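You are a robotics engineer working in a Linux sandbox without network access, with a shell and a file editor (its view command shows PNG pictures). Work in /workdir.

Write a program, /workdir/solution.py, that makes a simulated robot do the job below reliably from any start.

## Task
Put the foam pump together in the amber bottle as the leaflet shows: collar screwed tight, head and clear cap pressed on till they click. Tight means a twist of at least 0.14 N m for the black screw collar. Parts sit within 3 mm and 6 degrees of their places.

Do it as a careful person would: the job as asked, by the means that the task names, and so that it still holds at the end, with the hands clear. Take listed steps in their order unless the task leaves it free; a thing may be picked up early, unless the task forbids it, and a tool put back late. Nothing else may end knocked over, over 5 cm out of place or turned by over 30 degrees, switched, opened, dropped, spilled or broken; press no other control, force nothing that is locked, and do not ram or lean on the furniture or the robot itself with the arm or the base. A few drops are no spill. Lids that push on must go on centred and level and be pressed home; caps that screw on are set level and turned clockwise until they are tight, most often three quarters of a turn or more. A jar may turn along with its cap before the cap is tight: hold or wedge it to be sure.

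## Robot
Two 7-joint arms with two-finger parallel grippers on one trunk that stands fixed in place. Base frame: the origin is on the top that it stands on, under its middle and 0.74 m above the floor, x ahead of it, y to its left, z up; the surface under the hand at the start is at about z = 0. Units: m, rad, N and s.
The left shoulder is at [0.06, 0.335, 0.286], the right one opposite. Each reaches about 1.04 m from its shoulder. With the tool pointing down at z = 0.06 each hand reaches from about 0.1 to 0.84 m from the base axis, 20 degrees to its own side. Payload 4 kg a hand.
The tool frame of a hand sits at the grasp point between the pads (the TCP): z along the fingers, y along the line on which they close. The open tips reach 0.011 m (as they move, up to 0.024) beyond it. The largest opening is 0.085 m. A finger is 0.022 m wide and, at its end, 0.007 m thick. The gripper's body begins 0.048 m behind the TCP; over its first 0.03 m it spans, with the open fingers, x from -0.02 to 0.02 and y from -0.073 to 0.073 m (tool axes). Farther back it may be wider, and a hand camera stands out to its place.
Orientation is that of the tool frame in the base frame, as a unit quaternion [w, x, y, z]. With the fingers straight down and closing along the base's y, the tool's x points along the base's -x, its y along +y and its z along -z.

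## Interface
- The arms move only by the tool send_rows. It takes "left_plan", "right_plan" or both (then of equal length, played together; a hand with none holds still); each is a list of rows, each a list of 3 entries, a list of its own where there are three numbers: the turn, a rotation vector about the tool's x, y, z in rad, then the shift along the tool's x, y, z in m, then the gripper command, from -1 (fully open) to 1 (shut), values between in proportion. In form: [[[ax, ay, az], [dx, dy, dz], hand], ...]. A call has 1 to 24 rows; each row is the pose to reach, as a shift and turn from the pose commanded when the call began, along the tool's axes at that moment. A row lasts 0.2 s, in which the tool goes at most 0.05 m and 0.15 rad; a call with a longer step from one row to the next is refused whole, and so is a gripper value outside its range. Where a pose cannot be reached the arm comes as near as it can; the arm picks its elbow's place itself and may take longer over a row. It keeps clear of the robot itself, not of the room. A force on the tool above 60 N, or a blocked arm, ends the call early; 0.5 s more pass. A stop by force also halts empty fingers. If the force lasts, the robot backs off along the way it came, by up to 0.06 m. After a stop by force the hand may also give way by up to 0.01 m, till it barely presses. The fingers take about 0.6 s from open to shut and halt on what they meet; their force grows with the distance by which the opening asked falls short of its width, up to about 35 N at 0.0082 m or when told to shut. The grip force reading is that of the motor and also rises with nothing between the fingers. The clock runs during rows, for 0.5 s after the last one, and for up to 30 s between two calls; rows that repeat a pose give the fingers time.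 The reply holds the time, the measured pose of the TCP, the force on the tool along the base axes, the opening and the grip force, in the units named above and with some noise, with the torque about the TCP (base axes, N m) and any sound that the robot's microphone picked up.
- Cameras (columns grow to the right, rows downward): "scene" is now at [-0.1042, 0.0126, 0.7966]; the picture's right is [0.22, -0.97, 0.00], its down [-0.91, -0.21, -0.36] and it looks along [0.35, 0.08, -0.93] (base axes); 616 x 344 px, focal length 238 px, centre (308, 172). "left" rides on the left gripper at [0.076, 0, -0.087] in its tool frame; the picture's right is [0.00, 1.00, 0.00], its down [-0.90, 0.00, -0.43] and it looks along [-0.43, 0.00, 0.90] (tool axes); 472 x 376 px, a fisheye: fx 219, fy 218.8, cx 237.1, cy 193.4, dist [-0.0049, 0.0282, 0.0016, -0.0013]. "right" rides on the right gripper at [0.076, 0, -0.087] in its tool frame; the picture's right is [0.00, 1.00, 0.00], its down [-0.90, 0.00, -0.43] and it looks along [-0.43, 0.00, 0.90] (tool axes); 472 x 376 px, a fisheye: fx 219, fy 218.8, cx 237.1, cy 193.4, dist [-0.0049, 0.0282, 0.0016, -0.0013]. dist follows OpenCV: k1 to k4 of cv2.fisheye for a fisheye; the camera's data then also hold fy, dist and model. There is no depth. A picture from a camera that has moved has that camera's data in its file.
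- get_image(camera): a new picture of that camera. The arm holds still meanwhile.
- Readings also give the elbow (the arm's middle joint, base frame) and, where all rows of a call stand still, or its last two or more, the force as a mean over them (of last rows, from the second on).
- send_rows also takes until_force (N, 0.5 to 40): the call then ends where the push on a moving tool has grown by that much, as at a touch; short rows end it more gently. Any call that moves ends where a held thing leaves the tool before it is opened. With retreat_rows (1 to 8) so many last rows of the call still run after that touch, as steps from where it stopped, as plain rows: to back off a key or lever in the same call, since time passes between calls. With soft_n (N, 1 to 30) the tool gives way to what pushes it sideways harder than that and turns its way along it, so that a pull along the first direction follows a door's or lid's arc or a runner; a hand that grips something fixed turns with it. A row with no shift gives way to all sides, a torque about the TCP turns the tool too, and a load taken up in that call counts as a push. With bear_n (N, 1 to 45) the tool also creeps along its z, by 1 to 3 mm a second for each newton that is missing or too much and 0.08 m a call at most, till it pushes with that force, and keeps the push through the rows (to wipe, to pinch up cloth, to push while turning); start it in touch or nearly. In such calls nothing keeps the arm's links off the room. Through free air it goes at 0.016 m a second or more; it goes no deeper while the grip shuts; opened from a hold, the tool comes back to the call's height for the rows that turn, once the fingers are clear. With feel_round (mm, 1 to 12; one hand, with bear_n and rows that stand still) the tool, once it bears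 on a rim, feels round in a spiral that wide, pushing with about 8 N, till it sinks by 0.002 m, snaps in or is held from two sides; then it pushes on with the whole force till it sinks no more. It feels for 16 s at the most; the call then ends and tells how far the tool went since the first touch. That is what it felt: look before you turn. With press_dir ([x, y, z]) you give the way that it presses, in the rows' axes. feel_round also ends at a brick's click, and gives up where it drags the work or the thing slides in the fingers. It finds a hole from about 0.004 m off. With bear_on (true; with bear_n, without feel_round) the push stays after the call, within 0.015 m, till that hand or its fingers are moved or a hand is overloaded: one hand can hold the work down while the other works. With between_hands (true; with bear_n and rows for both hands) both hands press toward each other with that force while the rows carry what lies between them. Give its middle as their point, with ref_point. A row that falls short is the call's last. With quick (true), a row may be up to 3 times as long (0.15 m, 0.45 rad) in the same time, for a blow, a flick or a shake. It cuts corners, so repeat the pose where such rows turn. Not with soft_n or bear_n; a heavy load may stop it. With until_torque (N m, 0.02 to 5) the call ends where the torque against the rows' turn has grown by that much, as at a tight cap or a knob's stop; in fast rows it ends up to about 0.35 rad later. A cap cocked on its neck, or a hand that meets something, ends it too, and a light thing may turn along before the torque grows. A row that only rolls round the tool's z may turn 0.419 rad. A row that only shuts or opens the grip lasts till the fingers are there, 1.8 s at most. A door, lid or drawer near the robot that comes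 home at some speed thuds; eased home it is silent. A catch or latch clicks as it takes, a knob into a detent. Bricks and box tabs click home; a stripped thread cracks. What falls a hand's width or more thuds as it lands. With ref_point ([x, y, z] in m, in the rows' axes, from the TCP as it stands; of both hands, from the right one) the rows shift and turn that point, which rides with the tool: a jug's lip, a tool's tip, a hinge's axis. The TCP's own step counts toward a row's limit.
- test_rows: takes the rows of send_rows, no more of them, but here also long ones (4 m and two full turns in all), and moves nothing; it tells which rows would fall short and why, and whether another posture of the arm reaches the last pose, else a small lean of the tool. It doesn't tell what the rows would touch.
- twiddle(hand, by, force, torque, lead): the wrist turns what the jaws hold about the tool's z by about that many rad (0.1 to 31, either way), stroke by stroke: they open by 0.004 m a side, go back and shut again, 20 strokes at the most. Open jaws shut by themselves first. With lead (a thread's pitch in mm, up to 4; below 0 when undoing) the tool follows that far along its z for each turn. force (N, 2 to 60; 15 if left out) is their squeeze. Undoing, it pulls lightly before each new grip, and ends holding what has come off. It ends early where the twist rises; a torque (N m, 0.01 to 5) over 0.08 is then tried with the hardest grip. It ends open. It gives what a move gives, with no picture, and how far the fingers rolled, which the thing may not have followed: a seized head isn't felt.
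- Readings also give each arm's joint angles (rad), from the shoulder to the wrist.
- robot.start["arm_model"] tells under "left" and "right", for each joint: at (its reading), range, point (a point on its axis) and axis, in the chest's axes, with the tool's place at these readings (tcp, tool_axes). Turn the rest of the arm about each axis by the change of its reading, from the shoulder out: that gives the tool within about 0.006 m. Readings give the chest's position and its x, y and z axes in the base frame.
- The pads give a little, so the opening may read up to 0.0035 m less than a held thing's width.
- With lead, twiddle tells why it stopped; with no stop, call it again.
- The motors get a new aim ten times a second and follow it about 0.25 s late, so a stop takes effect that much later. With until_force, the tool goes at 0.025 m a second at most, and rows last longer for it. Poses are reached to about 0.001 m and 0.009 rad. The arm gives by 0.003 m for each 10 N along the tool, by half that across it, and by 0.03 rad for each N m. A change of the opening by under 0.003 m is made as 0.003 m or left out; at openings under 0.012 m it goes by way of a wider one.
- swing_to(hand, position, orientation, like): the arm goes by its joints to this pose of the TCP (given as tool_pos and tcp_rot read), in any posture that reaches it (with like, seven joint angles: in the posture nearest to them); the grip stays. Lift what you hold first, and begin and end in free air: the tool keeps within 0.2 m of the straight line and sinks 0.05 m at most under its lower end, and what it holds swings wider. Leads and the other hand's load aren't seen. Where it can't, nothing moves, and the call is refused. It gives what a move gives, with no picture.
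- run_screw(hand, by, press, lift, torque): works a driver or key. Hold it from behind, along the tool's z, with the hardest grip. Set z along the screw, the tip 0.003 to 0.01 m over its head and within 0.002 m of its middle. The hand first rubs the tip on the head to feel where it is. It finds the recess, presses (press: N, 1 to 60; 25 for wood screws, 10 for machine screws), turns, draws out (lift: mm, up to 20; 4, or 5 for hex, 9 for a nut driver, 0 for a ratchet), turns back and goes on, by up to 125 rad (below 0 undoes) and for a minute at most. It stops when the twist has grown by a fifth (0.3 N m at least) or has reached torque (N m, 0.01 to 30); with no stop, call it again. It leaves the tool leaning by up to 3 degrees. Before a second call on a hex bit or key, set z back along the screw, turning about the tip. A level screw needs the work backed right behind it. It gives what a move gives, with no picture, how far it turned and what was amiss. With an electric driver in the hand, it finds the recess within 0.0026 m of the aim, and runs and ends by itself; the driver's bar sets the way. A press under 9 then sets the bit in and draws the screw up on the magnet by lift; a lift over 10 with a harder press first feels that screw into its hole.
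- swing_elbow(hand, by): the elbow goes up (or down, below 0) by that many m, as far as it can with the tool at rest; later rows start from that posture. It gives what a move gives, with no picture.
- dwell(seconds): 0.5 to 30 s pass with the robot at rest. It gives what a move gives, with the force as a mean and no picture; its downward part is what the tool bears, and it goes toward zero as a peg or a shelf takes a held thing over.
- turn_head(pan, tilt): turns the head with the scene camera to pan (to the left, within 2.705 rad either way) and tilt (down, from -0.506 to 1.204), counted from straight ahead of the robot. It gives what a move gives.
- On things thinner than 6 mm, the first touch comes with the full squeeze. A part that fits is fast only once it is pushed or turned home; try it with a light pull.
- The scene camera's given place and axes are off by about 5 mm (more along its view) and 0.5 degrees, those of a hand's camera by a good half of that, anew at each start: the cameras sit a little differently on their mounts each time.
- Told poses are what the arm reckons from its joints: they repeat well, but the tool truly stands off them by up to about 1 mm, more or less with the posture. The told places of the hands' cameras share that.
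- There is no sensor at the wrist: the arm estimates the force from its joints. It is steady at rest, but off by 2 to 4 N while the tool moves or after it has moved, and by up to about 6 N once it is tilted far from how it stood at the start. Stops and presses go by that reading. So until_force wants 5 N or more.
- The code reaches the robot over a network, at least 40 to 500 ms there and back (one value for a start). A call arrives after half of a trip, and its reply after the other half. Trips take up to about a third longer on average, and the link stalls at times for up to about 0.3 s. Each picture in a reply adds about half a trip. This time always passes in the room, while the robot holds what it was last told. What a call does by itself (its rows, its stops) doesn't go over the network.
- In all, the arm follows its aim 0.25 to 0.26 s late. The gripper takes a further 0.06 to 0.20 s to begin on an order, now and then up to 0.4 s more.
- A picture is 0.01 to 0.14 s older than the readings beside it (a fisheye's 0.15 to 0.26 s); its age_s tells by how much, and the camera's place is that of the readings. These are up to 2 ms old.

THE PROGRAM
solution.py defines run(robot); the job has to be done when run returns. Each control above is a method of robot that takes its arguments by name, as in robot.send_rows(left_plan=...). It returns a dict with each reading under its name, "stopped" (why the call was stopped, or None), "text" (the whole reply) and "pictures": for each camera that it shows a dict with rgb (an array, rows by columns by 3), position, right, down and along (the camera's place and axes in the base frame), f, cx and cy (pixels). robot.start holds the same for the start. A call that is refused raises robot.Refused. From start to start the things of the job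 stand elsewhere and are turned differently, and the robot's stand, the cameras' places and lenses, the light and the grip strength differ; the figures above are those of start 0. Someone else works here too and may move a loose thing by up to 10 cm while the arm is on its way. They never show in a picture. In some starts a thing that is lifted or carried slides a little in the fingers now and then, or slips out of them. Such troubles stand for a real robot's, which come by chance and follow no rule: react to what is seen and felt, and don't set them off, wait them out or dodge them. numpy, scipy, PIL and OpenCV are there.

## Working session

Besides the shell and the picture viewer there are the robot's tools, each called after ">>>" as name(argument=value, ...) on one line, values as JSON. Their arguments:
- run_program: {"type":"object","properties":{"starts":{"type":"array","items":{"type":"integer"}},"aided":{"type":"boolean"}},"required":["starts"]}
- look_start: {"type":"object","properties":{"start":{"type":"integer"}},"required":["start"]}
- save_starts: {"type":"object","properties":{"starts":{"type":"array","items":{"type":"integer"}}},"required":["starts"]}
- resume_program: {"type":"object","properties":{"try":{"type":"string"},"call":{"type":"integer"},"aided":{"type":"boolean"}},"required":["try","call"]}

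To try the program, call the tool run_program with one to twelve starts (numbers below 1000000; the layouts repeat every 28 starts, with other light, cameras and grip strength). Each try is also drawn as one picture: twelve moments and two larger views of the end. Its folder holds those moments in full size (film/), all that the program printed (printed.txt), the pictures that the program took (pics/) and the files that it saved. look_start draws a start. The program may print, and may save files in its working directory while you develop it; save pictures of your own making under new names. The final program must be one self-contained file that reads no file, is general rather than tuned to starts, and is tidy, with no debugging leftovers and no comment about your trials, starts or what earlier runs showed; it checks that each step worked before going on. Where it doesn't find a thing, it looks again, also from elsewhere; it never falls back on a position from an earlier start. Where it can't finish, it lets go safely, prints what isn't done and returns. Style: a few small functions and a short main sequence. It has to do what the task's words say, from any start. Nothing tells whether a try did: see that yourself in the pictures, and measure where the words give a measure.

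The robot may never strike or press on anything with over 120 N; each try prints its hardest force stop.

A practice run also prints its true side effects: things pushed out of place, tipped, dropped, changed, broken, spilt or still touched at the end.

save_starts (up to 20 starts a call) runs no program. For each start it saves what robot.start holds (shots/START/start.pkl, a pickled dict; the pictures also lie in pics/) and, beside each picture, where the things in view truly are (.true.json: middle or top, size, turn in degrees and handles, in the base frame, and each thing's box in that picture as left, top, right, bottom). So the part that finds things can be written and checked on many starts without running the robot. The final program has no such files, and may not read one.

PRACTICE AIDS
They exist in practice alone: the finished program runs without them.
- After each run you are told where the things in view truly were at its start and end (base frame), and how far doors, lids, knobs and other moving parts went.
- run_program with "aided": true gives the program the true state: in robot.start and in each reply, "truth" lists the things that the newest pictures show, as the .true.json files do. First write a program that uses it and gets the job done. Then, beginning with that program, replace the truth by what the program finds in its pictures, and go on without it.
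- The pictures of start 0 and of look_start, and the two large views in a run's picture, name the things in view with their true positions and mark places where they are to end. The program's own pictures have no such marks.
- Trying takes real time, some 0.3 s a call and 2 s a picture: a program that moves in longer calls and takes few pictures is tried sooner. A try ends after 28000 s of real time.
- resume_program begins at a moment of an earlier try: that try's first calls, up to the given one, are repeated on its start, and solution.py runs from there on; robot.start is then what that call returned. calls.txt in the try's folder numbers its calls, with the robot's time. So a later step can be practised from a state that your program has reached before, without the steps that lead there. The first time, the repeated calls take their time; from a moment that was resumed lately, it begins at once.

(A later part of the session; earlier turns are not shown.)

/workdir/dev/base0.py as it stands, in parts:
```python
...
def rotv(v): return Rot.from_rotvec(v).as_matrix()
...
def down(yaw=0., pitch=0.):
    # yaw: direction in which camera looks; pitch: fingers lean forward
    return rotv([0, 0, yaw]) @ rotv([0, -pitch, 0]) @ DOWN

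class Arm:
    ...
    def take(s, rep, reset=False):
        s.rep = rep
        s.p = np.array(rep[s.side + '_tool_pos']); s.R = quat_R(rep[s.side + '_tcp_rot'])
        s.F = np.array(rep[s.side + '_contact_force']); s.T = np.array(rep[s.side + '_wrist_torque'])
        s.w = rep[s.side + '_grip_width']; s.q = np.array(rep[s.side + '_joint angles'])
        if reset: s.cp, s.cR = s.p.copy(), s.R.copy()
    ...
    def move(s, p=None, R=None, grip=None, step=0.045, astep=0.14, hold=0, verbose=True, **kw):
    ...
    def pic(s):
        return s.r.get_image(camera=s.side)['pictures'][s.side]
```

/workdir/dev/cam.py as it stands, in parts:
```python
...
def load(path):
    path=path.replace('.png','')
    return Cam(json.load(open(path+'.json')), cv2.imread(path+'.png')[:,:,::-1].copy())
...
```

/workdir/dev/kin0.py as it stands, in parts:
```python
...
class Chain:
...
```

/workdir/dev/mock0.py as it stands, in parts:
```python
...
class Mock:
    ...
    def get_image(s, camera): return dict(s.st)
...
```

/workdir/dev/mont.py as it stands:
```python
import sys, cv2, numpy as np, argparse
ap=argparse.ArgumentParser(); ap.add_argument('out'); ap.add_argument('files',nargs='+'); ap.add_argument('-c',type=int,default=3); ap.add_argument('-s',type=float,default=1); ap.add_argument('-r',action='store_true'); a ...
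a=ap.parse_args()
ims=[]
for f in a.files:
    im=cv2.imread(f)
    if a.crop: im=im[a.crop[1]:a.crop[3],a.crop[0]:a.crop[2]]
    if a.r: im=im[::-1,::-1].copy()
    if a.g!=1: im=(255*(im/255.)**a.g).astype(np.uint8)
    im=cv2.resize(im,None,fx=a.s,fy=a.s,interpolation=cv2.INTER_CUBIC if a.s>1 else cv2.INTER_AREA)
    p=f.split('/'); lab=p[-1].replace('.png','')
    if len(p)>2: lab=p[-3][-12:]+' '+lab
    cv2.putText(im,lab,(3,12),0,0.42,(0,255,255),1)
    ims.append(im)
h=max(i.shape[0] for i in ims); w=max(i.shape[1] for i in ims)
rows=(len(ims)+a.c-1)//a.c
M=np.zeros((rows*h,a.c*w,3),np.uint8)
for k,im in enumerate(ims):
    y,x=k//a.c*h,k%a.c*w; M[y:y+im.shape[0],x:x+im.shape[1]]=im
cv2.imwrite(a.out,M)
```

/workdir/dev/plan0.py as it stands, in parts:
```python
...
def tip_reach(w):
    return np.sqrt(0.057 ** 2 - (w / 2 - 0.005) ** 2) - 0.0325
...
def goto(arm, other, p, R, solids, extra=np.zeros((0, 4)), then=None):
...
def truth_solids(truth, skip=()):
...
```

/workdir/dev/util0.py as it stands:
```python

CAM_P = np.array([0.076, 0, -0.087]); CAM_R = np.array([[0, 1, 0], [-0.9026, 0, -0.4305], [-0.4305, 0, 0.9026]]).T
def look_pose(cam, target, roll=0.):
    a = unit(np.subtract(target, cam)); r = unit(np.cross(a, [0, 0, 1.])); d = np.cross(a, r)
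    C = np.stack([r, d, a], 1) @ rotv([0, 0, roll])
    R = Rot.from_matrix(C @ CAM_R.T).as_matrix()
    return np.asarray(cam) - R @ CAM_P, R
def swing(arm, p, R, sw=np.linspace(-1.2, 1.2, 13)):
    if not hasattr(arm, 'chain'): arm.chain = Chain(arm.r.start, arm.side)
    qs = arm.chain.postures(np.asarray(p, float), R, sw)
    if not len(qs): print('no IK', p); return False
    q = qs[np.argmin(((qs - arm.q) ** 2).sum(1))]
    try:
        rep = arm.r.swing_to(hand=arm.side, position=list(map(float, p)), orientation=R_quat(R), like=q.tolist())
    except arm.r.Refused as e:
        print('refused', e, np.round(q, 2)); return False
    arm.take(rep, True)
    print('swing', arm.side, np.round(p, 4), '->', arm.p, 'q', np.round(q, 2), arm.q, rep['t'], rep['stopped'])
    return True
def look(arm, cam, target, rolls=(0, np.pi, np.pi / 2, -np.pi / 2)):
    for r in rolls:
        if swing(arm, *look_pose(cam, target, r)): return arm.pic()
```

View /tmp/m.png

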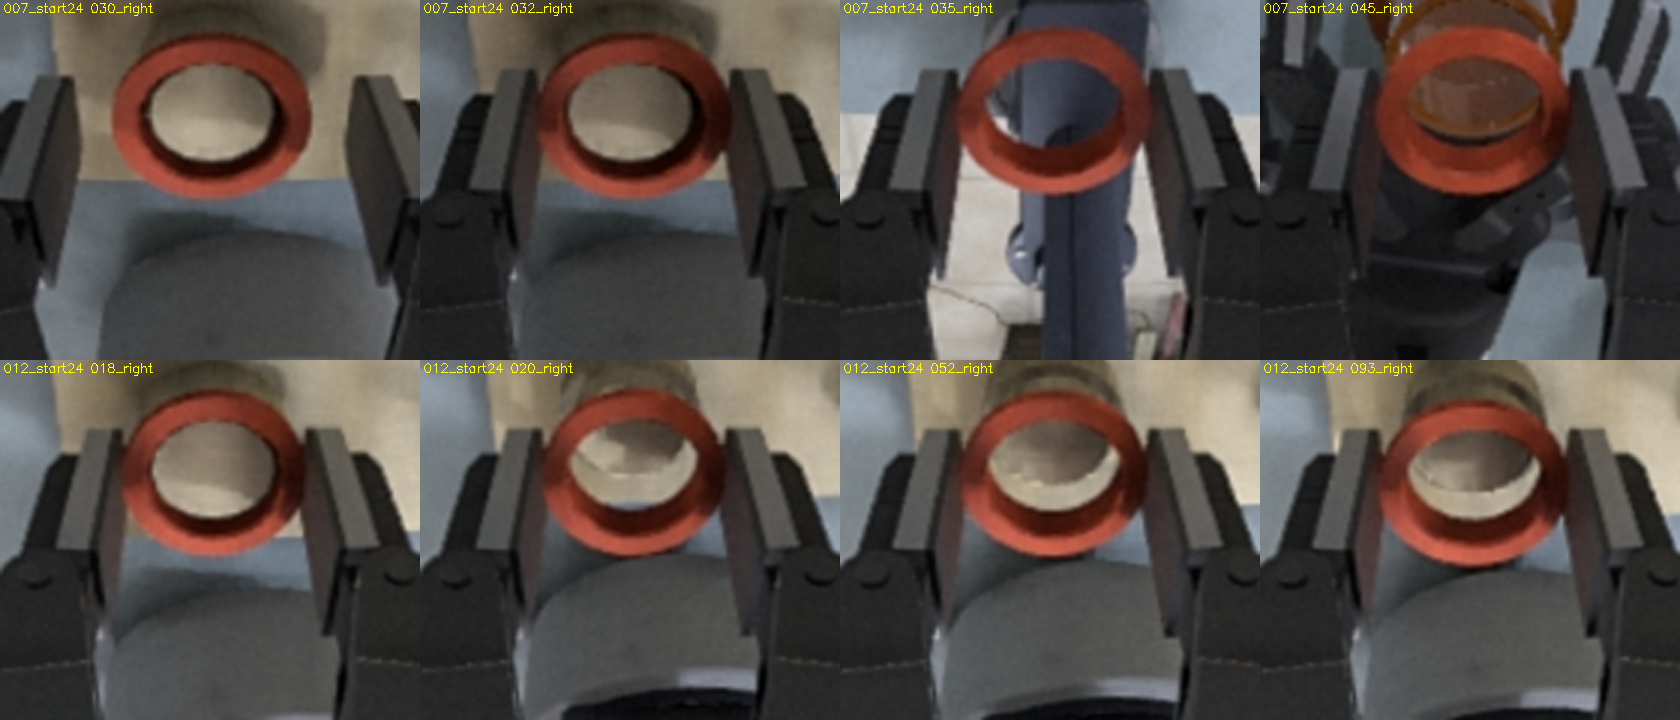

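```bash
cd /workdir; cat > dev/exp3.py <<'EOF'

def G(w): return 1 - 2 * w / 0.085
def run(robot):
    L = Arm(robot, 'left'); A = Arm(robot, 'right')
    def seal(tag=''):
        rep = robot.get_image(camera='right')
        t = [t for t in rep['truth'] if t['name'] == 'neck seal'][0]
        print('  ', tag, 'seal', t['centre'], t['tilt'], t['yaw'], 'rel %.1f' % (1000 * (t['centre'][2] - A.p[2] + 0.0238)), 'w', A.w, 'gf', A.rep['right_grasp_force'], 'tcp', A.p, 'Fz', A.F[2])
        return np.array(t['centre'])
    def fine(p, R=None):
        A.move(p, R, hold=1, verbose=False, step=0.02)
        e = np.array(p) - A.p; e[2] = 0
        A.move(A.cp + e, hold=1, verbose=False); A.cp = A.cp - e
    R0 = down(np.pi)
    for tip, w in [(0.0272, 0.009), (0.0272, 0.006), (0.0272, 0.0)]:
        print('TEST', tip, w)
        A.move(grip=G(0.02), hold=2, verbose=False)
        c = seal()
        p = np.array([c[0], c[1] + 0.0145, tip + tip_reach(0.01)])
        fine(p + [0, 0, 0.008], R0); seal('above')
        A.move(p, step=0.004, hold=1, verbose=False); seal('down')
        A.move(grip=G(w), hold=3, verbose=False); seal('closed')
        for k in (3, 10):
            A.move(p + [0, 0, k / 1000], step=0.002, verbose=False); s = seal('up %d' % k)
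        if s[2] > 0.03:
            robot.dwell(seconds=5); seal('dwell')
            A.move(p + [0, 0, 0.15], verbose=False); seal('fast up')
            A.move(p + [0, 0, 0.02], verbose=False); s = seal('fast down')
            if s[2] > 0.035: A.move(A.cp + [0, 0, 0.027 - s[2]], step=0.004, verbose=False)
        A.move(grip=G(0.02), hold=3, verbose=False); s = seal('open')
        A.move(p + [0, 0, 0.02], verbose=False)
        if abs(s[2] - 0.026) > 0.001: return
EOF
cat dev/base0.py dev/kin0.py dev/util0.py dev/plan0.py dev/exp3.py > solution.py
```

```text
(no output)
```

>>> resume_program(try="012_start24", call=39, aided=true)

```text
start 24: the program ran to its end; ended at 111 s after 69 calls; force stops 0; side effects: none; picture: runs/016_start24/film.png
truly, at the start (base frame, m): amber bottle middle [0.199, 0.166, 0.057], turned -102.0 degrees; neck seal middle [0.112, 0.015, 0.026], turned -90.0 degrees; pump barrel middle [0.192, -0.195, 0.072], turned -90.0 degrees; pump spring middle [0.112, -0.055, 0.035], turned -90.0 degrees; teal piston middle [0.172, 0.005, 0.035], turned -25.0 degrees; yellow gauze insert middle [0.112, -0.125, 0.031], turned -90.0 degrees; black screw collar middle [0.192, -0.055, 0.028], turned -90.0 degrees; white pump head middle [0.032, -0.241, 0.011], turned -141.0 degrees; clear dust cap middle [0.192, -0.125, 0.036], turned -90.0 degrees; leaflet middle [0.414, 0.129, 0.133], turned -81.0 degrees; pump drying board middle [0.152, -0.09, 0.047], turned -90.0 degrees
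truly, at the end (base frame, m): amber bottle middle [0.199, 0.166, 0.057], turned -102.0 degrees; neck seal middle [0.114, 0.015, 0.026], turned -81.0 degrees; pump barrel middle [0.192, -0.196, 0.072], turned -90.0 degrees; pump spring middle [0.113, -0.055, 0.035], turned -90.0 degrees; teal piston middle [0.172, 0.005, 0.035], turned -25.0 degrees; yellow gauze insert middle [0.112, -0.125, 0.031], turned -90.0 degrees; black screw collar middle [0.192, -0.056, 0.028], turned -90.0 degrees; white pump head middle [0.032, -0.241, 0.011], turned -141.0 degrees; clear dust cap middle [0.192, -0.126, 0.036], turned -90.0 degrees; pump drying board middle [0.153, -0.091, 0.047], turned -90.0 degrees; leaflet middle [0.414, 0.129, 0.133], turned -81.0 degrees
 2.6
   dwell seal [0.112, 0.015, 0.036] 0 -89.0 rel -1.6 w 0.01 gf 5.6 tcp [0.1124 0.0297 0.0614] Fz 2.6
   fast up seal [0.112, 0.015, 0.176] 0 -89.0 rel -1.6 w 0.01 gf 5.4 tcp [0.1125 0.0299 0.2014] Fz 1.5
   fast down seal [0.112, 0.015, 0.046] 0 -89.0 rel -1.5 w 0.01 gf 5.4 tcp [0.1121 0.0303 0.0713] Fz 2.4
   open seal [0.113, 0.015, 0.026] 0 -89.0 rel -2.4 w 0.0196 gf 0.1 tcp [0.1125 0.0297 0.0522] Fz 2.5
TEST 0.0272 0.006
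    seal [0.113, 0.015, 0.026] 0 -89.0 rel -21.2 w 0.0196 gf 0.1 tcp [0.1123 0.0299 0.071 ] Fz 2.4
   above seal [0.113, 0.015, 0.026] 0 -89.0 rel -9.7 w 0.0196 gf 0.1 tcp [0.1138 0.0294 0.0595] Fz 2.7
   down seal [0.113, 0.015, 0.026] 0 -89.0 rel -1.0 w 0.0196 gf 0.1 tcp [0.1136 0.0294 0.0508] Fz 3.6
   closed seal [0.114, 0.014, 0.026] 0 -87.0 rel -1.1 w 0.01 gf 26.9 tcp [0.1135 0.0294 0.0509] Fz 3.6
   up 3 seal [0.114, 0.014, 0.029] 0 -86.0 rel -1.9 w 0.01 gf 26.9 tcp [0.1136 0.0293 0.0547] Fz 3.3
   up 10 seal [0.114, 0.015, 0.036] 0 -87.0 rel -1.9 w 0.01 gf 27.0 tcp [0.1139 0.03   0.0617] Fz 2.7
   dwell seal [0.114, 0.015, 0.036] 0 -86.0 rel -1.9 w 0.01 gf 27.0 tcp [0.1139 0.03   0.0617] Fz 2.7
   fast up seal [0.113, 0.014, 0.176] 0 -86.0 rel -1.6 w 0.01 gf 26.6 tcp [0.1133 0.0287 0.2014] Fz 2.2
   fast down seal [0.113, 0.014, 0.046] 0 -87.0 rel -1.8 w 0.01 gf 26.6 tcp [0.113  0.0294 0.0716] Fz 3.4
   open seal [0.114, 0.015, 0.026] 0 -85.0 rel -2.0 w 0.02 gf 0.1 tcp [0.1135 0.0294 0.0518] Fz 4.2
TEST 0.0272 0.0
    seal [0.114, 0.015, 0.026] 0 -85.0 rel -21.2 w 0.02 gf 0.1 tcp [0.1136 0.0298 0.071 ] Fz 3.8
   above seal [0.114, 0.015, 0.026] 0 -85.0 rel -9.3 w 0.02 gf 0.0 tcp [0.1147 0.0299 0.0591] Fz 4.6
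   down seal [0.114, 0.015, 0.026] 0 -85.0 rel -1.3 w 0.02 gf 0.0 tcp [0.1144 0.03   0.0511] Fz 2.8
   closed seal [0.114, 0.015, 0.026] 0 -83.0 rel -1.5 w 0.0096 gf 42.8 tcp [0.1143 0.03   0.0513] Fz 3.9
   up 3 seal [0.114, 0.014, 0.028] 0 -83.0 rel -2.1 w 0.0096 gf 43.0 tcp [0.114  0.0297 0.0539] Fz 3.6
   up 10 seal [0.115, 0.015, 0.036] 1 -83.0 rel -1.6 w 0.0096 gf 42.9 tcp [0.1144 0.0299 0.0614] Fz 0.3
   dwell seal [0.115, 0.015, 0.035] 1 -83.0 rel -2.6 w 0.0096 gf 42.9 tcp [0.1144 0.0299 0.0614] Fz 0.3
   fast up seal [0.114, 0.014, 0.175] 1 -83.0 rel -2.8 w 0.0092 gf 42.4 tcp [0.1142 0.0297 0.2016] Fz 3.3
   fast down seal [0.114, 0.015, 0.046] 1 -83.0 rel -1.7 w 0.0092 gf 42.5 tcp [0.1144 0.03   0.0715] Fz 4.7
   open seal [0.114, 0.015, 0.026] 0 -81.0 rel -2.4 w 0.02 gf 0.2 tcp [0.1145 0.0301 0.0522] Fz 2.4
```

```bash
cd /workdir; cat runs/016*/printed.txt | cut -c1-160 | head -40; python3 dev/mont.py /tmp/m.png $(ls runs/016*/pics/*_right.png | sed -n '3,7p;9p;14,17p;25,26p') -c 4 -s 2.5 --crop 160 200 320 330
```

```text
TEST 0.0272 0.009
    seal [0.112, 0.015, 0.026] 0 -90.0 rel -9.1 w 0.02 gf 0.0 tcp [0.1119 0.0153 0.0589] Fz 2.2
   above seal [0.112, 0.015, 0.026] 0 -90.0 rel -9.2 w 0.02 gf 0.1 tcp [0.1126 0.0298 0.059 ] Fz 4.2
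   down seal [0.112, 0.015, 0.026] 0 -90.0 rel -1.7 w 0.02 gf 0.1 tcp [0.1124 0.0298 0.0515] Fz 3.5
   closed seal [0.113, 0.015, 0.026] 0 -89.0 rel -1.8 w 0.01 gf 5.9 tcp [0.1125 0.0298 0.0516] Fz 3.8
   up 3 seal [0.112, 0.014, 0.028] 0 -89.0 rel -2.3 w 0.01 gf 5.5 tcp [0.1124 0.0296 0.0541] Fz 2.4
   up 10 seal [0.113, 0.015, 0.036] 0 -89.0 rel -1.6 w 0.01 gf 5.6 tcp [0.1124 0.0297 0.0614] Fz 2.6
   dwell seal [0.112, 0.015, 0.036] 0 -89.0 rel -1.6 w 0.01 gf 5.6 tcp [0.1124 0.0297 0.0614] Fz 2.6
   fast up seal [0.112, 0.015, 0.176] 0 -89.0 rel -1.6 w 0.01 gf 5.4 tcp [0.1125 0.0299 0.2014] Fz 1.5
   fast down seal [0.112, 0.015, 0.046] 0 -89.0 rel -1.5 w 0.01 gf 5.4 tcp [0.1121 0.0303 0.0713] Fz 2.4
   open seal [0.113, 0.015, 0.026] 0 -89.0 rel -2.4 w 0.0196 gf 0.1 tcp [0.1125 0.0297 0.0522] Fz 2.5
TEST 0.0272 0.006
    seal [0.113, 0.015, 0.026] 0 -89.0 rel -21.2 w 0.0196 gf 0.1 tcp [0.1123 0.0299 0.071 ] Fz 2.4
   above seal [0.113, 0.015, 0.026] 0 -89.0 rel -9.7 w 0.0196 gf 0.1 tcp [0.1138 0.0294 0.0595] Fz 2.7
   down seal [0.113, 0.015, 0.026] 0 -89.0 rel -1.0 w 0.0196 gf 0.1 tcp [0.1136 0.0294 0.0508] Fz 3.6
   closed seal [0.114, 0.014, 0.026] 0 -87.0 rel -1.1 w 0.01 gf 26.9 tcp [0.1135 0.0294 0.0509] Fz 3.6
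   up 3 seal [0.114, 0.014, 0.029] 0 -86.0 rel -1.9 w 0.01 gf 26.9 tcp [0.1136 0.0293 0.0547] Fz 3.3
   up 10 seal [0.114, 0.015, 0.036] 0 -87.0 rel -1.9 w 0.01 gf 27.0 tcp [0.1139 0.03   0.0617] Fz 2.7
   dwell seal [0.114, 0.015, 0.036] 0 -86.0 rel -1.9 w 0.01 gf 27.0 tcp [0.1139 0.03   0.0617] Fz 2.7
   fast up seal [0.113, 0.014, 0.176] 0 -86.0 rel -1.6 w 0.01 gf 26.6 tcp [0.1133 0.0287 0.2014] Fz 2.2
   fast down seal [0.113, 0.014, 0.046] 0 -87.0 rel -1.8 w 0.01 gf 26.6 tcp [0.113  0.0294 0.0716] Fz 3.4
   open seal [0.114, 0.015, 0.026] 0 -85.0 rel -2.0 w 0.02 gf 0.1 tcp [0.1135 0.0294 0.0518] Fz 4.2
TEST 0.0272 0.0
    seal [0.114, 0.015, 0.026] 0 -85.0 rel -21.2 w 0.02 gf 0.1 tcp [0.1136 0.0298 0.071 ] Fz 3.8
   above seal [0.114, 0.015, 0.026] 0 -85.0 rel -9.3 w 0.02 gf 0.0 tcp [0.1147 0.0299 0.0591] Fz 4.6
   down seal [0.114, 0.015, 0.026] 0 -85.0 rel -1.3 w 0.02 gf 0.0 tcp [0.1144 0.03   0.0511] Fz 2.8
   closed seal [0.114, 0.015, 0.026] 0 -83.0 rel -1.5 w 0.0096 gf 42.8 tcp [0.1143 0.03   0.0513] Fz 3.9
   up 3 seal [0.114, 0.014, 0.028] 0 -83.0 rel -2.1 w 0.0096 gf 43.0 tcp [0.114  0.0297 0.0539] Fz 3.6
   up 10 seal [0.115, 0.015, 0.036] 1 -83.0 rel -1.6 w 0.0096 gf 42.9 tcp [0.1144 0.0299 0.0614] Fz 0.3
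   dwell seal [0.115, 0.015, 0.035] 1 -83.0 rel -2.6 w 0.0096 gf 42.9 tcp [0.1144 0.0299 0.0614] Fz 0.3
   fast up seal [0.114, 0.014, 0.175] 1 -83.0 rel -2.8 w 0.0092 gf 42.4 tcp [0.1142 0.0297 0.2016] Fz 3.3
   fast down seal [0.114, 0.015, 0.046] 1 -83.0 rel -1.7 w 0.0092 gf 42.5 tcp [0.1144 0.03   0.0715] Fz 4.7
   open seal [0.114, 0.015, 0.026] 0 -81.0 rel -2.4 w 0.02 gf 0.2 tcp [0.1145 0.0301 0.0522] Fz 2.4
```

View /tmp/m.png

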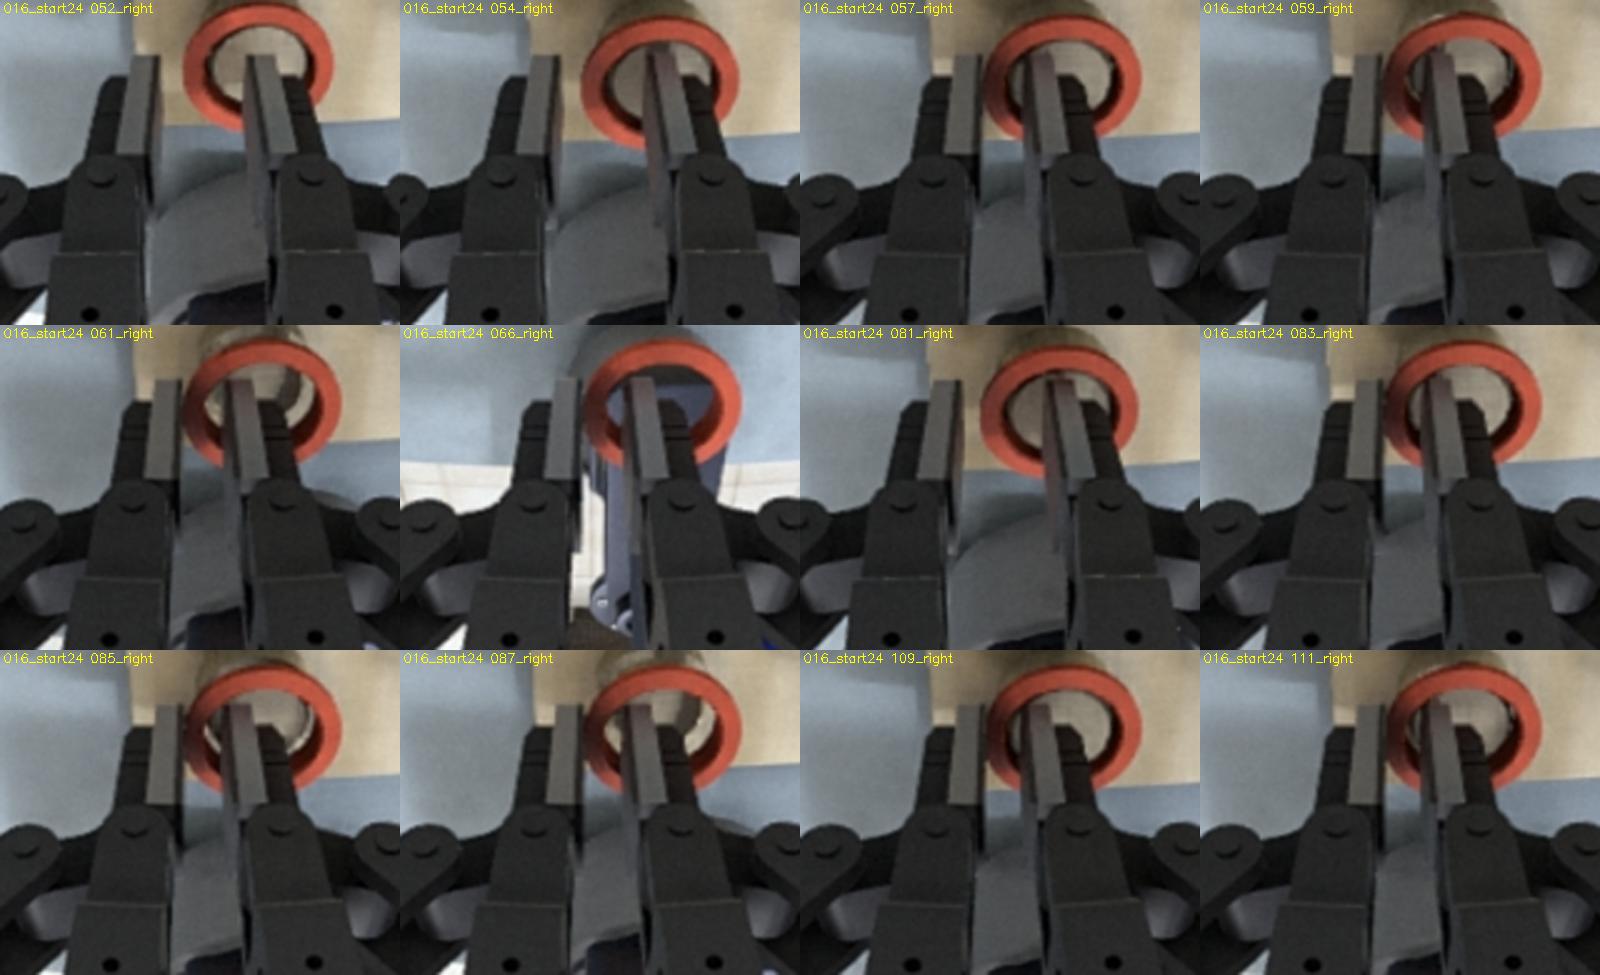

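```bash
cd /workdir
cat > dev/aid0.py <<'EOF'

def G(w): return 1 - 2 * w / 0.085
class X: pass
def setup(robot):
    global L, A, T, sol, b, RB
    RB = robot
    L = Arm(robot, 'left'); A = Arm(robot, 'right')
    st = pickle.load(open('/workdir/shots/24/start.pkl', 'rb')) if 'arm_model' not in robot.start else robot.start
    for a in (L, A): a.chain = Chain(st, a.side); a.grip = G(a.w) if a.rep[a.side + '_grasp_force'] < 2 else G(max(0, a.w - 0.003))
    T = {t['name']: t for t in robot.get_image(camera='scene')['truth']}
    T.update({t['name']: t for t in robot.start.get('truth', [])})
    sol = truth_solids(T.values())
    b = np.array([0.199, 0.166, 0])
def fine(p, R=None):
    A.move(p, R, hold=1, verbose=False)
    e = np.array(p) - A.p; e[2] = 0
    A.move(A.cp + e, hold=1); A.cp = A.cp - e
def pick(c, w, ztip, R, openw=None, sq=0.002):
    A.move(grip=G(openw or w + 0.016), hold=2, verbose=False)
    A.move([A.cp[0], A.cp[1], 0.28], verbose=False)
    A.move([c[0], c[1], 0.28], R, verbose=False)
    z = ztip + tip_reach(w)
    fine([c[0], c[1], z + 0.03])
    A.move([c[0], c[1], z], step=0.02, hold=1)
    A.move(grip=G(max(0, w - sq)), hold=3); A.pic()
    A.move([c[0], c[1], z + 0.02], step=0.01, verbose=False)
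    A.move([c[0], c[1], 0.29], verbose=False); A.pic()
    return z
def tell(tag, cam='left'):
    rep = RB.get_image(camera=cam)
    print(tag, [(t['name'], t['centre'], t['yaw'], t['tilt']) for t in rep['truth'] if np.hypot(*(np.array(t['centre'][:2]) - b[:2])) < 0.04])
def said(rep):
    print('   TEXT:', ' | '.join(l for l in rep['text'].split('\n') if not l.startswith(('left_', 'right_', 'chest', 'head'))), {k: v for k, v in rep.items() if not k.startswith(('left_', 'right_', 'chest', 'head', 'text', 'pictures', 'truth'))})
def put(name, zs, zend, w, R, off=np.zeros(3)):
    A.move(b + off + [0, 0, 0.29], R, verbose=False)
    for z in zs:
        fine(b + off + [0, 0, z]); tell(name + ' held')
    A.pic()
    rep = A.move(b + off + [0, 0, zend], step=0.004, until_force=6); said(rep); tell('down')
    A.move(grip=G(w + 0.008), hold=3)
    A.move(A.cp + [0, 0, 0.05], step=0.02, verbose=False); tell('released'); A.pic()
EOF
cat > dev/exp4.py <<'EOF'

def run(robot):
    setup(robot)
    C = lambda n: np.array(T[n]['centre'])
    Rl = down(np.radians(-100), np.pi / 2) @ rotv([0, 0, np.pi])
    goto(L, A, b + [0, 0, 0.075] - 0.05 * Rl[:, 2] + [0, 0, 0.1], Rl, sol)
    L.move(b + [0, 0, 0.075] - 0.05 * Rl[:, 2], Rl)
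    L.move(b + [0, 0, 0.07], Rl, hold=1)
    R = down(np.radians(85))
    goto(A, L, [0.16, 0.0, 0.25], R, sol)
    off = -0.0147 * R[:, 1] * np.sign(-R[0, 1])
    z = pick(C('neck seal') + off, 0.010, 0.0272, R, openw=0.02, sq=0.004)
    put('seal', [z + 0.10], z + 0.113 - 0.027 - 0.002, 0.012, R, off)
    z = pick(C('pump barrel'), 0.029, 0.1235, R, openw=0.05)
    put('barrel', [0.27, 0.17], z - 0.012, 0.029, R)
    z = pick([0.112, -0.055], 0.010, 0.047, R)
    put('spring', [0.2], z + 0.085, 0.010, R)
    z = pick(C('teal piston'), 0.014, 0.047, R)
    put('piston', [0.205], z + 0.085, 0.014, R)
    z = pick(C('black screw collar'), 0.048, 0.016, R, sq=0.003)
    A.move(b + [0, 0, 0.29], R, verbose=False)
    fine(b + [0, 0, 0.205]); tell('collar'); A.pic()
    L.move(b + [0, 0, 0.065], Rl, hold=1)
    rep = A.move(b + [0, 0, 0.1], step=0.004, until_force=6); tell('collar down')
    A.move(hold=1)
    rep = robot.twiddle(hand='right', by=8, force=15, torque=0.2, lead=3); A.take(rep, True); said(rep); tell('twiddled')
    print(A.p, A.q, A.w)
EOF
cat dev/base0.py dev/kin0.py dev/util0.py dev/plan0.py dev/aid0.py dev/exp4.py > solution.py
```

```text
(no output)
```

>>> run_program(starts=[24], aided=true)

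```text
start 24: the program crashed; ended at 8 s after 5 calls; force stops 0; side effects: none; picture: runs/017_start24/film.png
truly, at the start (base frame, m): amber bottle middle [0.199, 0.166, 0.057], turned -102.0 degrees; neck seal middle [0.112, 0.015, 0.026], turned -90.0 degrees; pump barrel middle [0.192, -0.195, 0.072], turned -90.0 degrees; pump spring middle [0.112, -0.055, 0.035], turned -90.0 degrees; teal piston middle [0.172, 0.005, 0.035], turned -25.0 degrees; yellow gauze insert middle [0.112, -0.125, 0.031], turned -90.0 degrees; black screw collar middle [0.192, -0.055, 0.028], turned -90.0 degrees; white pump head middle [0.032, -0.241, 0.011], turned -141.0 degrees; clear dust cap middle [0.192, -0.125, 0.036], turned -90.0 degrees; leaflet middle [0.414, 0.129, 0.133], turned -81.0 degrees; pump drying board middle [0.152, -0.09, 0.047], turned -90.0 degrees
truly, at the end (base frame, m): amber bottle middle [0.199, 0.166, 0.057], turned -102.0 degrees; neck seal middle [0.112, 0.015, 0.026], turned -90.0 degrees; pump barrel middle [0.192, -0.195, 0.072], turned -90.0 degrees; pump spring middle [0.112, -0.055, 0.035], turned -90.0 degrees; teal piston middle [0.172, 0.005, 0.035], turned -25.0 degrees; yellow gauze insert middle [0.112, -0.125, 0.031], turned -90.0 degrees; black screw collar middle [0.192, -0.055, 0.028], turned -90.0 degrees; white pump head middle [0.032, -0.241, 0.011], turned -141.0 degrees; clear dust cap middle [0.192, -0.125, 0.036], turned -90.0 degrees; leaflet middle [0.414, 0.129, 0.133], turned -81.0 degrees; pump drying board middle [0.152, -0.09, 0.047], turned -90.0 degrees
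swing left [0.36   0.4142 0.3492] -> [0.3599 0.4141 0.3497] dq 0.04 [-0.089  0.026 -0.232  1.787  0.428  1.442  1.656] 3.5 None
swing left [0.2304 0.3512 0.1329] -> [0.2299 0.3509 0.1328] dq 0.0 [-0.644  0.641 -0.398  2.063  0.017  1.225  2.22 ] 5.8 None
swing left [0.2077 0.2152 0.175 ] -> [0.2073 0.2148 0.1751] dq 0.03 [-1.223  1.265 -0.59   2.342 -0.377  0.995  2.759] 8.2 None
Traceback (most recent call last):
  File "solution.py", line 277, in run
    goto(L, A, b + [0, 0, 0.075] - 0.05 * Rl[:, 2] + [0, 0, 0.1], Rl, sol)
    ~~~~^^^^^^^^^^^^^^^^^^^^^^^^^^^^^^^^^^^^^^^^^^^^^^^^^^^^^^^^^^^^^^^^^^
  File "solution.py", line 210, in goto
    arm.move(p, R, verbose=False)
    ~~~~~~~~^^^^^^^^^^^^^^^^^^^^^
  File "solution.py", line 37, in move
    rep = s.r.send_rows(**{s.side + '_plan': s.rows(ch, s.grip)}, **kw)
Refused: -1.004705882352941 is not a number from -1 to 1
```

```bash
cd /workdir; grep -v "^right move\|^left move" runs/017*/printed.txt | cut -c1-420; tail -8 runs/017*/calls.txt
```

```text
swing left [0.36   0.4142 0.3492] -> [0.3599 0.4141 0.3497] dq 0.04 [-0.089  0.026 -0.232  1.787  0.428  1.442  1.656] 3.5 None
swing left [0.2304 0.3512 0.1329] -> [0.2299 0.3509 0.1328] dq 0.0 [-0.644  0.641 -0.398  2.063  0.017  1.225  2.22 ] 5.8 None
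swing left [0.2077 0.2152 0.175 ] -> [0.2073 0.2148 0.1751] dq 0.03 [-1.223  1.265 -0.59   2.342 -0.377  0.995  2.759] 8.2 None
Traceback (most recent call last):
  File "solution.py", line 277, in run
    goto(L, A, b + [0, 0, 0.075] - 0.05 * Rl[:, 2] + [0, 0, 0.1], Rl, sol)
    ~~~~^^^^^^^^^^^^^^^^^^^^^^^^^^^^^^^^^^^^^^^^^^^^^^^^^^^^^^^^^^^^^^^^^^
  File "solution.py", line 210, in goto
    arm.move(p, R, verbose=False)
    ~~~~~~~~^^^^^^^^^^^^^^^^^^^^^
  File "solution.py", line 37, in move
    rep = s.r.send_rows(**{s.side + '_plan': s.rows(ch, s.grip)}, **kw)
Refused: -1.004705882352941 is not a number from -1 to 1
1 0.1 s get_image
2 3.5 s swing_to
3 5.8 s swing_to
4 8.2 s swing_to
```

```bash
cd /workdir; sed -i 's/^def G(w): return 1 - 2 \* w \/ 0.085/def G(w): return float(np.clip(1 - 2 * w \/ 0.085, -1, 1))/' dev/aid0.py; cat dev/base0.py dev/kin0.py dev/util0.py dev/plan0.py dev/aid0.py dev/exp4.py > solution.py
```

```text
(no output)
```

>>> run_program(starts=[24], aided=true)

```text
start 24: the program ran to its end; ended at 152 s after 122 calls; force stops 0; side effects: none; picture: runs/018_start24/film.png
truly, at the start (base frame, m): amber bottle middle [0.199, 0.166, 0.057], turned -102.0 degrees; neck seal middle [0.112, 0.015, 0.026], turned -90.0 degrees; pump barrel middle [0.192, -0.195, 0.072], turned -90.0 degrees; pump spring middle [0.112, -0.055, 0.035], turned -90.0 degrees; teal piston middle [0.172, 0.005, 0.035], turned -25.0 degrees; yellow gauze insert middle [0.112, -0.125, 0.031], turned -90.0 degrees; black screw collar middle [0.192, -0.055, 0.028], turned -90.0 degrees; white pump head middle [0.032, -0.241, 0.011], turned -141.0 degrees; clear dust cap middle [0.192, -0.125, 0.036], turned -90.0 degrees; leaflet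 middle [0.414, 0.129, 0.133], turned -81.0 degrees; pump drying board middle [0.152, -0.09, 0.047], turned -90.0 degrees
truly, at the end (base frame, m): amber bottle middle [0.202, 0.164, 0.057], turned 34.0 degrees; teal piston middle [0.202, 0.164, 0.134], turned 112.0 degrees; yellow gauze insert middle [0.112, -0.125, 0.031], turned -90.0 degrees; black screw collar middle [0.202, 0.164, 0.124], turned 171.0 degrees; white pump head middle [0.032, -0.241, 0.011], turned -141.0 degrees; clear dust cap middle [0.192, -0.125, 0.036], turned -90.0 degrees; leaflet middle [0.414, 0.129, 0.133], turned -81.0 degrees; pump drying board middle [0.152, -0.09, 0.047], turned -90.0 degrees
', [0.198, 0.166, 0.092], -75.0, 0), ('teal piston', [0.199, 0.167, 0.134], -25.0, 0)]
right move [ 0.193  -0.0541  0.0672] -> [ 0.1926 -0.0548  0.0671] F [-1.  -2.1  1.4] T [ 0.34 -0.06  0.  ] w 0.0644 q [ 0.337  0.82  -1.178  2.264  1.098  0.864  2.36 ] t 110.4 None []
right move [ 0.192  -0.055   0.0372] -> [ 0.1919 -0.0544  0.037 ] F [ 0.4 -1.9  5. ] T [0.21 0.11 0.09] w 0.0644 q [ 0.4    0.876 -1.082  2.286  1.22   0.81   2.264] t 111.5 None []
right move [ 0.192  -0.055   0.0372] -> [ 0.1919 -0.0544  0.037 ] F [ 0.4 -1.9  5.1] T [0.21 0.1  0.08] w 0.0472 q [ 0.398  0.876 -1.082  2.286  1.22   0.81   2.264] t 113.3 None []
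right move [0.1983 0.1659 0.205 ] -> [0.1994 0.1662 0.2048] F [-0.3  0.9  2.2] T [-0.14  0.03  0.03] w 0.0472 q [ 0.716  0.894 -1.227  1.384  0.836  1.431  2.704] t 120.0 None []
collar [('amber bottle', [0.199, 0.166, 0.057], -102.0, 0), ('neck seal', [0.199, 0.166, 0.112], -88.0, 0), ('pump barrel', [0.198, 0.166, 0.069], -90.0, 0), ('teal piston', [0.199, 0.167, 0.134], -25.0, 0), ('black screw collar', [0.199, 0.165, 0.195], -90.0, 0)]
left move [0.199 0.166 0.065] -> [0.199  0.1662 0.0651] F [-1.4 -0.8  2.4] T [ 0.41  0.   -0.09] w 0.0852 q [-1.227  1.688 -0.586  2.255 -0.12   0.698  2.649] t 121.1 None []
right move [0.199 0.166 0.1  ] -> [0.1988 0.1661 0.1352] F [ 2.2 -1.3  4.7] T [0.12 0.33 0.19] w 0.0472 q [ 0.724  0.97  -1.161  1.487  0.909  1.29   2.642] t 125.6 stopped in row 20 (right hand): the force on the tool changed by as much as was asked; the commanded pose now lies on the row's line, as far along as the tool got []
collar down [('amber bottle', [0.199, 0.165, 0.057], -102.0, 0), ('neck seal', [0.199, 0.166, 0.112], -88.0, 0), ('pump barrel', [0.198, 0.166, 0.069], -90.0, 0), ('teal piston', [0.198, 0.166, 0.134], -25.0, 0), ('black screw collar', [0.199, 0.165, 0.126], -90.0, 0)]
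right move [0.1988 0.1661 0.1352] -> [0.1987 0.1662 0.1352] F [ 2.1 -1.4  4.5] T [0.11 0.33 0.2 ] w 0.0472 q [ 0.724  0.97  -1.161  1.485  0.909  1.29   2.642] t 126.7 None []
   TEXT: t: 151.8 | fingers rolled: 7.994 | strokes: 3 {'stopped': None, 't': 151.8, 'fingers rolled': 7.994, 'strokes': 3}
twiddled [('amber bottle', [0.202, 0.164, 0.057], 34.0, 0), ('neck seal', [0.202, 0.164, 0.112], 48.0, 0), ('pump barrel', [0.202, 0.164, 0.069], 47.0, 0), ('teal piston', [0.202, 0.164, 0.134], 112.0, 0), ('black screw collar', [0.202, 0.164, 0.124], 171.0, 0)]
[0.201  0.1649 0.1336] [ 1.33   0.651  0.061  1.518 -0.044  0.974 -1.496] 0.0704
```

```bash
cd /workdir; grep -v "^right move\|^left move\|^swing" runs/018*/printed.txt | cut -c1-420; tail -8 runs/018*/calls.txt
```

```text
seal held [('amber bottle', [0.199, 0.166, 0.057], -102.0, 0), ('neck seal', [0.199, 0.166, 0.126], -89.0, 1)]
   TEXT: t: 31.3 | right joints allow a turn about the tool's z of: [6.283, -0.524] {'stopped': None, 't': 31.3, "right joints allow a turn about the tool's z of": [6.283, -0.524]}
down [('amber bottle', [0.199, 0.166, 0.057], -102.0, 0), ('neck seal', [0.199, 0.166, 0.112], -89.0, 0)]
released [('amber bottle', [0.199, 0.166, 0.057], -102.0, 0), ('neck seal', [0.199, 0.166, 0.112], -89.0, 0)]
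barrel held [('amber bottle', [0.199, 0.166, 0.057], -102.0, 0), ('neck seal', [0.199, 0.166, 0.112], -89.0, 0), ('pump barrel', [0.199, 0.167, 0.195], -90.0, 0)]
barrel held [('amber bottle', [0.199, 0.166, 0.057], -102.0, 0), ('neck seal', [0.199, 0.166, 0.112], -89.0, 0), ('pump barrel', [0.199, 0.167, 0.095], -90.0, 0)]
   TEXT: t: 56.5 | right joints allow a turn about the tool's z of: [6.283, -0.524] | stopped in row 9 (right hand): the force on the tool changed by as much as was asked; the commanded pose now lies on the row's line, as far along as the tool got {'stopped': "stopped in row 9 (right hand): the force on the tool changed by as much as was asked; the commanded pose now lies on the row's line, as far along as the tool g
down [('amber bottle', [0.199, 0.166, 0.057], -102.0, 0), ('neck seal', [0.199, 0.166, 0.111], -89.0, 0), ('pump barrel', [0.199, 0.166, 0.069], -90.0, 0)]
released [('amber bottle', [0.199, 0.166, 0.057], -102.0, 0), ('neck seal', [0.199, 0.166, 0.112], -89.0, 0), ('pump barrel', [0.199, 0.167, 0.069], -90.0, 0)]
spring held [('amber bottle', [0.199, 0.166, 0.057], -102.0, 0), ('neck seal', [0.199, 0.166, 0.112], -89.0, 0), ('pump barrel', [0.199, 0.167, 0.069], -90.0, 0), ('pump spring', [0.199, 0.166, 0.163], -90.0, 0)]
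   TEXT: t: 78.8 | right joints allow a turn about the tool's z of: [6.283, -0.524] {'stopped': None, 't': 78.8, "right joints allow a turn about the tool's z of": [6.283, -0.524]}
down [('amber bottle', [0.199, 0.166, 0.057], -102.0, 0), ('neck seal', [0.199, 0.166, 0.112], -89.0, 0), ('pump barrel', [0.199, 0.167, 0.069], -90.0, 0), ('pump spring', [0.199, 0.166, 0.119], -90.0, 0)]
released [('amber bottle', [0.199, 0.166, 0.057], -102.0, 0), ('neck seal', [0.199, 0.166, 0.112], -89.0, 0), ('pump barrel', [0.199, 0.167, 0.069], -90.0, 0), ('pump spring', [0.199, 0.166, 0.092], -75.0, 0)]
piston held [('amber bottle', [0.199, 0.166, 0.057], -102.0, 0), ('neck seal', [0.199, 0.166, 0.112], -89.0, 0), ('pump barrel', [0.199, 0.167, 0.069], -90.0, 0), ('teal piston', [0.198, 0.166, 0.168], -25.0, 1)]
   TEXT: t: 100.5 | right joints allow a turn about the tool's z of: [6.283, -0.524] | stopped in row 11 (right hand): the force on the tool changed by as much as was asked; the commanded pose now lies on the row's line, as far along as the tool got {'stopped': "stopped in row 11 (right hand): the force on the tool changed by as much as was asked; the commanded pose now lies on the row's line, as far along as the too
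down [('amber bottle', [0.199, 0.166, 0.057], -102.0, 0), ('neck seal', [0.199, 0.166, 0.112], -88.0, 0), ('pump barrel', [0.198, 0.166, 0.069], -90.0, 0), ('pump spring', [0.198, 0.166, 0.092], -75.0, 0), ('teal piston', [0.199, 0.167, 0.134], -25.0, 1)]
released [('amber bottle', [0.199, 0.166, 0.057], -102.0, 0), ('neck seal', [0.199, 0.166, 0.112], -88.0, 0), ('pump barrel', [0.198, 0.166, 0.069], -90.0, 0), ('pump spring', [0.198, 0.166, 0.092], -75.0, 0), ('teal piston', [0.199, 0.167, 0.134], -25.0, 0)]
collar [('amber bottle', [0.199, 0.166, 0.057], -102.0, 0), ('neck seal', [0.199, 0.166, 0.112], -88.0, 0), ('pump barrel', [0.198, 0.166, 0.069], -90.0, 0), ('teal piston', [0.199, 0.167, 0.134], -25.0, 0), ('black screw collar', [0.199, 0.165, 0.195], -90.0, 0)]
collar down [('amber bottle', [0.199, 0.165, 0.057], -102.0, 0), ('neck seal', [0.199, 0.166, 0.112], -88.0, 0), ('pump barrel', [0.198, 0.166, 0.069], -90.0, 0), ('teal piston', [0.198, 0.166, 0.134], -25.0, 0), ('black screw collar', [0.199, 0.165, 0.126], -90.0, 0)]
   TEXT: t: 151.8 | fingers rolled: 7.994 | strokes: 3 {'stopped': None, 't': 151.8, 'fingers rolled': 7.994, 'strokes': 3}
twiddled [('amber bottle', [0.202, 0.164, 0.057], 34.0, 0), ('neck seal', [0.202, 0.164, 0.112], 48.0, 0), ('pump barrel', [0.202, 0.164, 0.069], 47.0, 0), ('teal piston', [0.202, 0.164, 0.134], 112.0, 0), ('black screw collar', [0.202, 0.164, 0.124], 171.0, 0)]
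[0.201  0.1649 0.1336] [ 1.33   0.651  0.061  1.518 -0.044  0.974 -1.496] 0.0704
115 120.1 s get_image
116 120.2 s get_image
117 121.1 s send_rows
118 125.6 s send_rows
119 125.7 s get_image
120 126.7 s send_rows
121 151.8 s twiddle
122 151.8 s get_image
```

```bash
cd /workdir; cat > dev/exp5.py <<'EOF'

def run(robot):
    setup(robot)
    L.move(grip=G(0.05), hold=3); tell('held')
    A.move(grip=1, hold=3); tell('hard')
    R0 = A.cR.copy(); p0 = A.cp.copy()
    for a in list(np.arange(0.4, 3.7, 0.4)) + list(np.arange(3.8, 5.6, 0.1)):
        rep = A.move(p0 - [0, 0, 0.003 * a / 6.283], R0 @ rotv([0, 0, a]), astep=0.2, hold=3, verbose=False)
        tr = {t['name']: t for t in robot.get_image(camera='left')['truth']}
        c, bo = tr['black screw collar'], tr['amber bottle']
        print('a %.1f' % a, 'deg %.0f' % np.degrees(a), 'rel', (-(c['yaw'] - bo['yaw']) + 12) % 360, c['centre'], bo['yaw'], 'TzA', A.T[2], 'FA', A.F, 'TzL', rep['left_wrist_torque'][2], 'FL', rep['left_contact_force'], rep['stopped'], rep.get('sound'), [k for k in rep if not k.startswith(('left_', 'right', 'chest', 'head', 'text', 'pictures', 'truth', 'stopped', 't'))])
EOF
cat dev/base0.py dev/kin0.py dev/util0.py dev/plan0.py dev/aid0.py dev/exp5.py > solution.py
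```

```text
(no output)
```

>>> resume_program(try="018_start24", call=120, aided=true)

```text
start 24: the program ran to its end; ended at 171 s after 59 calls; force stops 0; side effects: fp bottle is still touched; fp collar is still touched; picture: runs/019_start24/film.png
truly, at the start (base frame, m): amber bottle middle [0.199, 0.166, 0.057], turned -102.0 degrees; neck seal middle [0.112, 0.015, 0.026], turned -90.0 degrees; pump barrel middle [0.192, -0.195, 0.072], turned -90.0 degrees; pump spring middle [0.112, -0.055, 0.035], turned -90.0 degrees; teal piston middle [0.172, 0.005, 0.035], turned -25.0 degrees; yellow gauze insert middle [0.112, -0.125, 0.031], turned -90.0 degrees; black screw collar middle [0.192, -0.055, 0.028], turned -90.0 degrees; white pump head middle [0.032, -0.241, 0.011], turned -141.0 degrees; clear dust cap middle [0.192, -0.125, 0.036], turned -90.0 degrees; leaflet middle [0.414, 0.129, 0.133], turned -81.0 degrees; pump drying board middle [0.152, -0.09, 0.047], turned -90.0 degrees
truly, at the end (base frame, m): amber bottle middle [0.199, 0.166, 0.057], turned -103.0 degrees; teal piston middle [0.199, 0.166, 0.134], turned -27.0 degrees; yellow gauze insert middle [0.112, -0.125, 0.031], turned -90.0 degrees; black screw collar middle [0.199, 0.166, 0.123], turned -45.0 degrees; white pump head middle [0.032, -0.241, 0.011], turned -141.0 degrees; clear dust cap middle [0.192, -0.125, 0.036], turned -90.0 degrees; leaflet middle [0.414, 0.129, 0.133], turned -81.0 degrees; pump drying board middle [0.152, -0.09, 0.047], turned -90.0 degrees
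, 0.8, 0.3] None None []
a 3.2 deg 183 rel 183.0 [0.199, 0.166, 0.124] -102.0 TzA 0.1 FA [ 0.1 -2.7  2.4] TzL -0.12 FL [-0.1, 0.4, 0.5] None None []
a 3.6 deg 206 rel 206.0 [0.199, 0.166, 0.124] -102.0 TzA -0.01 FA [-0.9 -1.3  1.3] TzL -0.2 FL [1.7, -1.2, 1.2] None None []
a 3.8 deg 218 rel 218.0 [0.199, 0.166, 0.124] -102.0 TzA 0.01 FA [-3.1 -1.9  0.9] TzL 0.07 FL [-0.8, -0.4, 0.2] None None []
a 3.9 deg 223 rel 222.0 [0.199, 0.166, 0.124] -103.0 TzA 0.12 FA [ 0.1 -3.4  2.1] TzL -0.02 FL [0.8, 0.9, 1.2] None None []
a 4.0 deg 229 rel 228.0 [0.199, 0.166, 0.124] -103.0 TzA 0.13 FA [-0.2 -0.9  4.4] TzL -0.2 FL [1.4, -1.4, 0.2] None None []
a 4.1 deg 235 rel 234.0 [0.199, 0.166, 0.124] -103.0 TzA 0.01 FA [-0.1 -1.   1. ] TzL 0.06 FL [-0.8, 1.5, 2.9] None None []
a 4.2 deg 241 rel 240.0 [0.199, 0.166, 0.124] -103.0 TzA 0.0 FA [ 0.3 -1.   3.7] TzL -0.33 FL [0.8, 0.6, 0.6] None None []
a 4.3 deg 246 rel 245.0 [0.199, 0.166, 0.124] -103.0 TzA 0.07 FA [-0.3 -1.7  3.6] TzL -0.11 FL [0.0, -0.7, 1.5] None None []
a 4.4 deg 252 rel 251.0 [0.199, 0.166, 0.124] -103.0 TzA 0.11 FA [-0.5 -2.2  3.1] TzL 0.14 FL [-0.6, 0.0, -0.3] None None []
a 4.5 deg 258 rel 257.0 [0.199, 0.166, 0.124] -103.0 TzA 0.1 FA [-1.1 -1.3  2.7] TzL 0.07 FL [0.2, 0.4, 1.9] None None []
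a 4.6 deg 264 rel 263.0 [0.199, 0.165, 0.124] -103.0 TzA 0.01 FA [-2.4  0.1  1.9] TzL 0.08 FL [0.1, 1.5, 1.2] None None []
a 4.7 deg 269 rel 268.0 [0.199, 0.166, 0.124] -103.0 TzA -0.02 FA [-0.5 -1.3  3.4] TzL 0.13 FL [-1.3, -2.1, 0.6] None None []
a 4.8 deg 275 rel 274.0 [0.199, 0.166, 0.124] -103.0 TzA 0.09 FA [1.1 0.7 1.8] TzL 0.02 FL [-0.3, -0.3, 1.5] None None []
a 4.9 deg 281 rel 280.0 [0.199, 0.166, 0.124] -103.0 TzA 0.02 FA [ 1.4 -1.5  3.6] TzL -0.36 FL [0.1, -1.9, 0.3] None None []
a 5.0 deg 286 rel 285.0 [0.199, 0.166, 0.123] -103.0 TzA 0.04 FA [0.2 0.6 3.6] TzL -0.16 FL [0.5, -1.7, 0.3] None None []
a 5.1 deg 292 rel 291.0 [0.199, 0.166, 0.123] -103.0 TzA 0.08 FA [1.  1.4 1.8] TzL -0.09 FL [0.0, 0.4, 1.9] None None []
a 5.2 deg 298 rel 297.0 [0.199, 0.166, 0.123] -103.0 TzA 0.01 FA [-0.4 -0.7  0.5] TzL -0.28 FL [0.6, -0.6, 0.6] None None []
a 5.3 deg 304 rel 303.0 [0.199, 0.166, 0.123] -103.0 TzA 0.05 FA [-1.4  1.  -0.3] TzL -0.39 FL [1.1, -0.3, 1.2] None None []
a 5.4 deg 309 rel 308.0 [0.199, 0.166, 0.123] -103.0 TzA 0.11 FA [0.  1.3 1.8] TzL -0.3 FL [1.2, 0.3, 0.5] None None []
a 5.5 deg 315 rel 314.0 [0.199, 0.166, 0.123] -103.0 TzA 0.04 FA [ 0.2 -0.4  1.8] TzL -0.23 FL [0.5, -0.3, 2.0] None None []
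```

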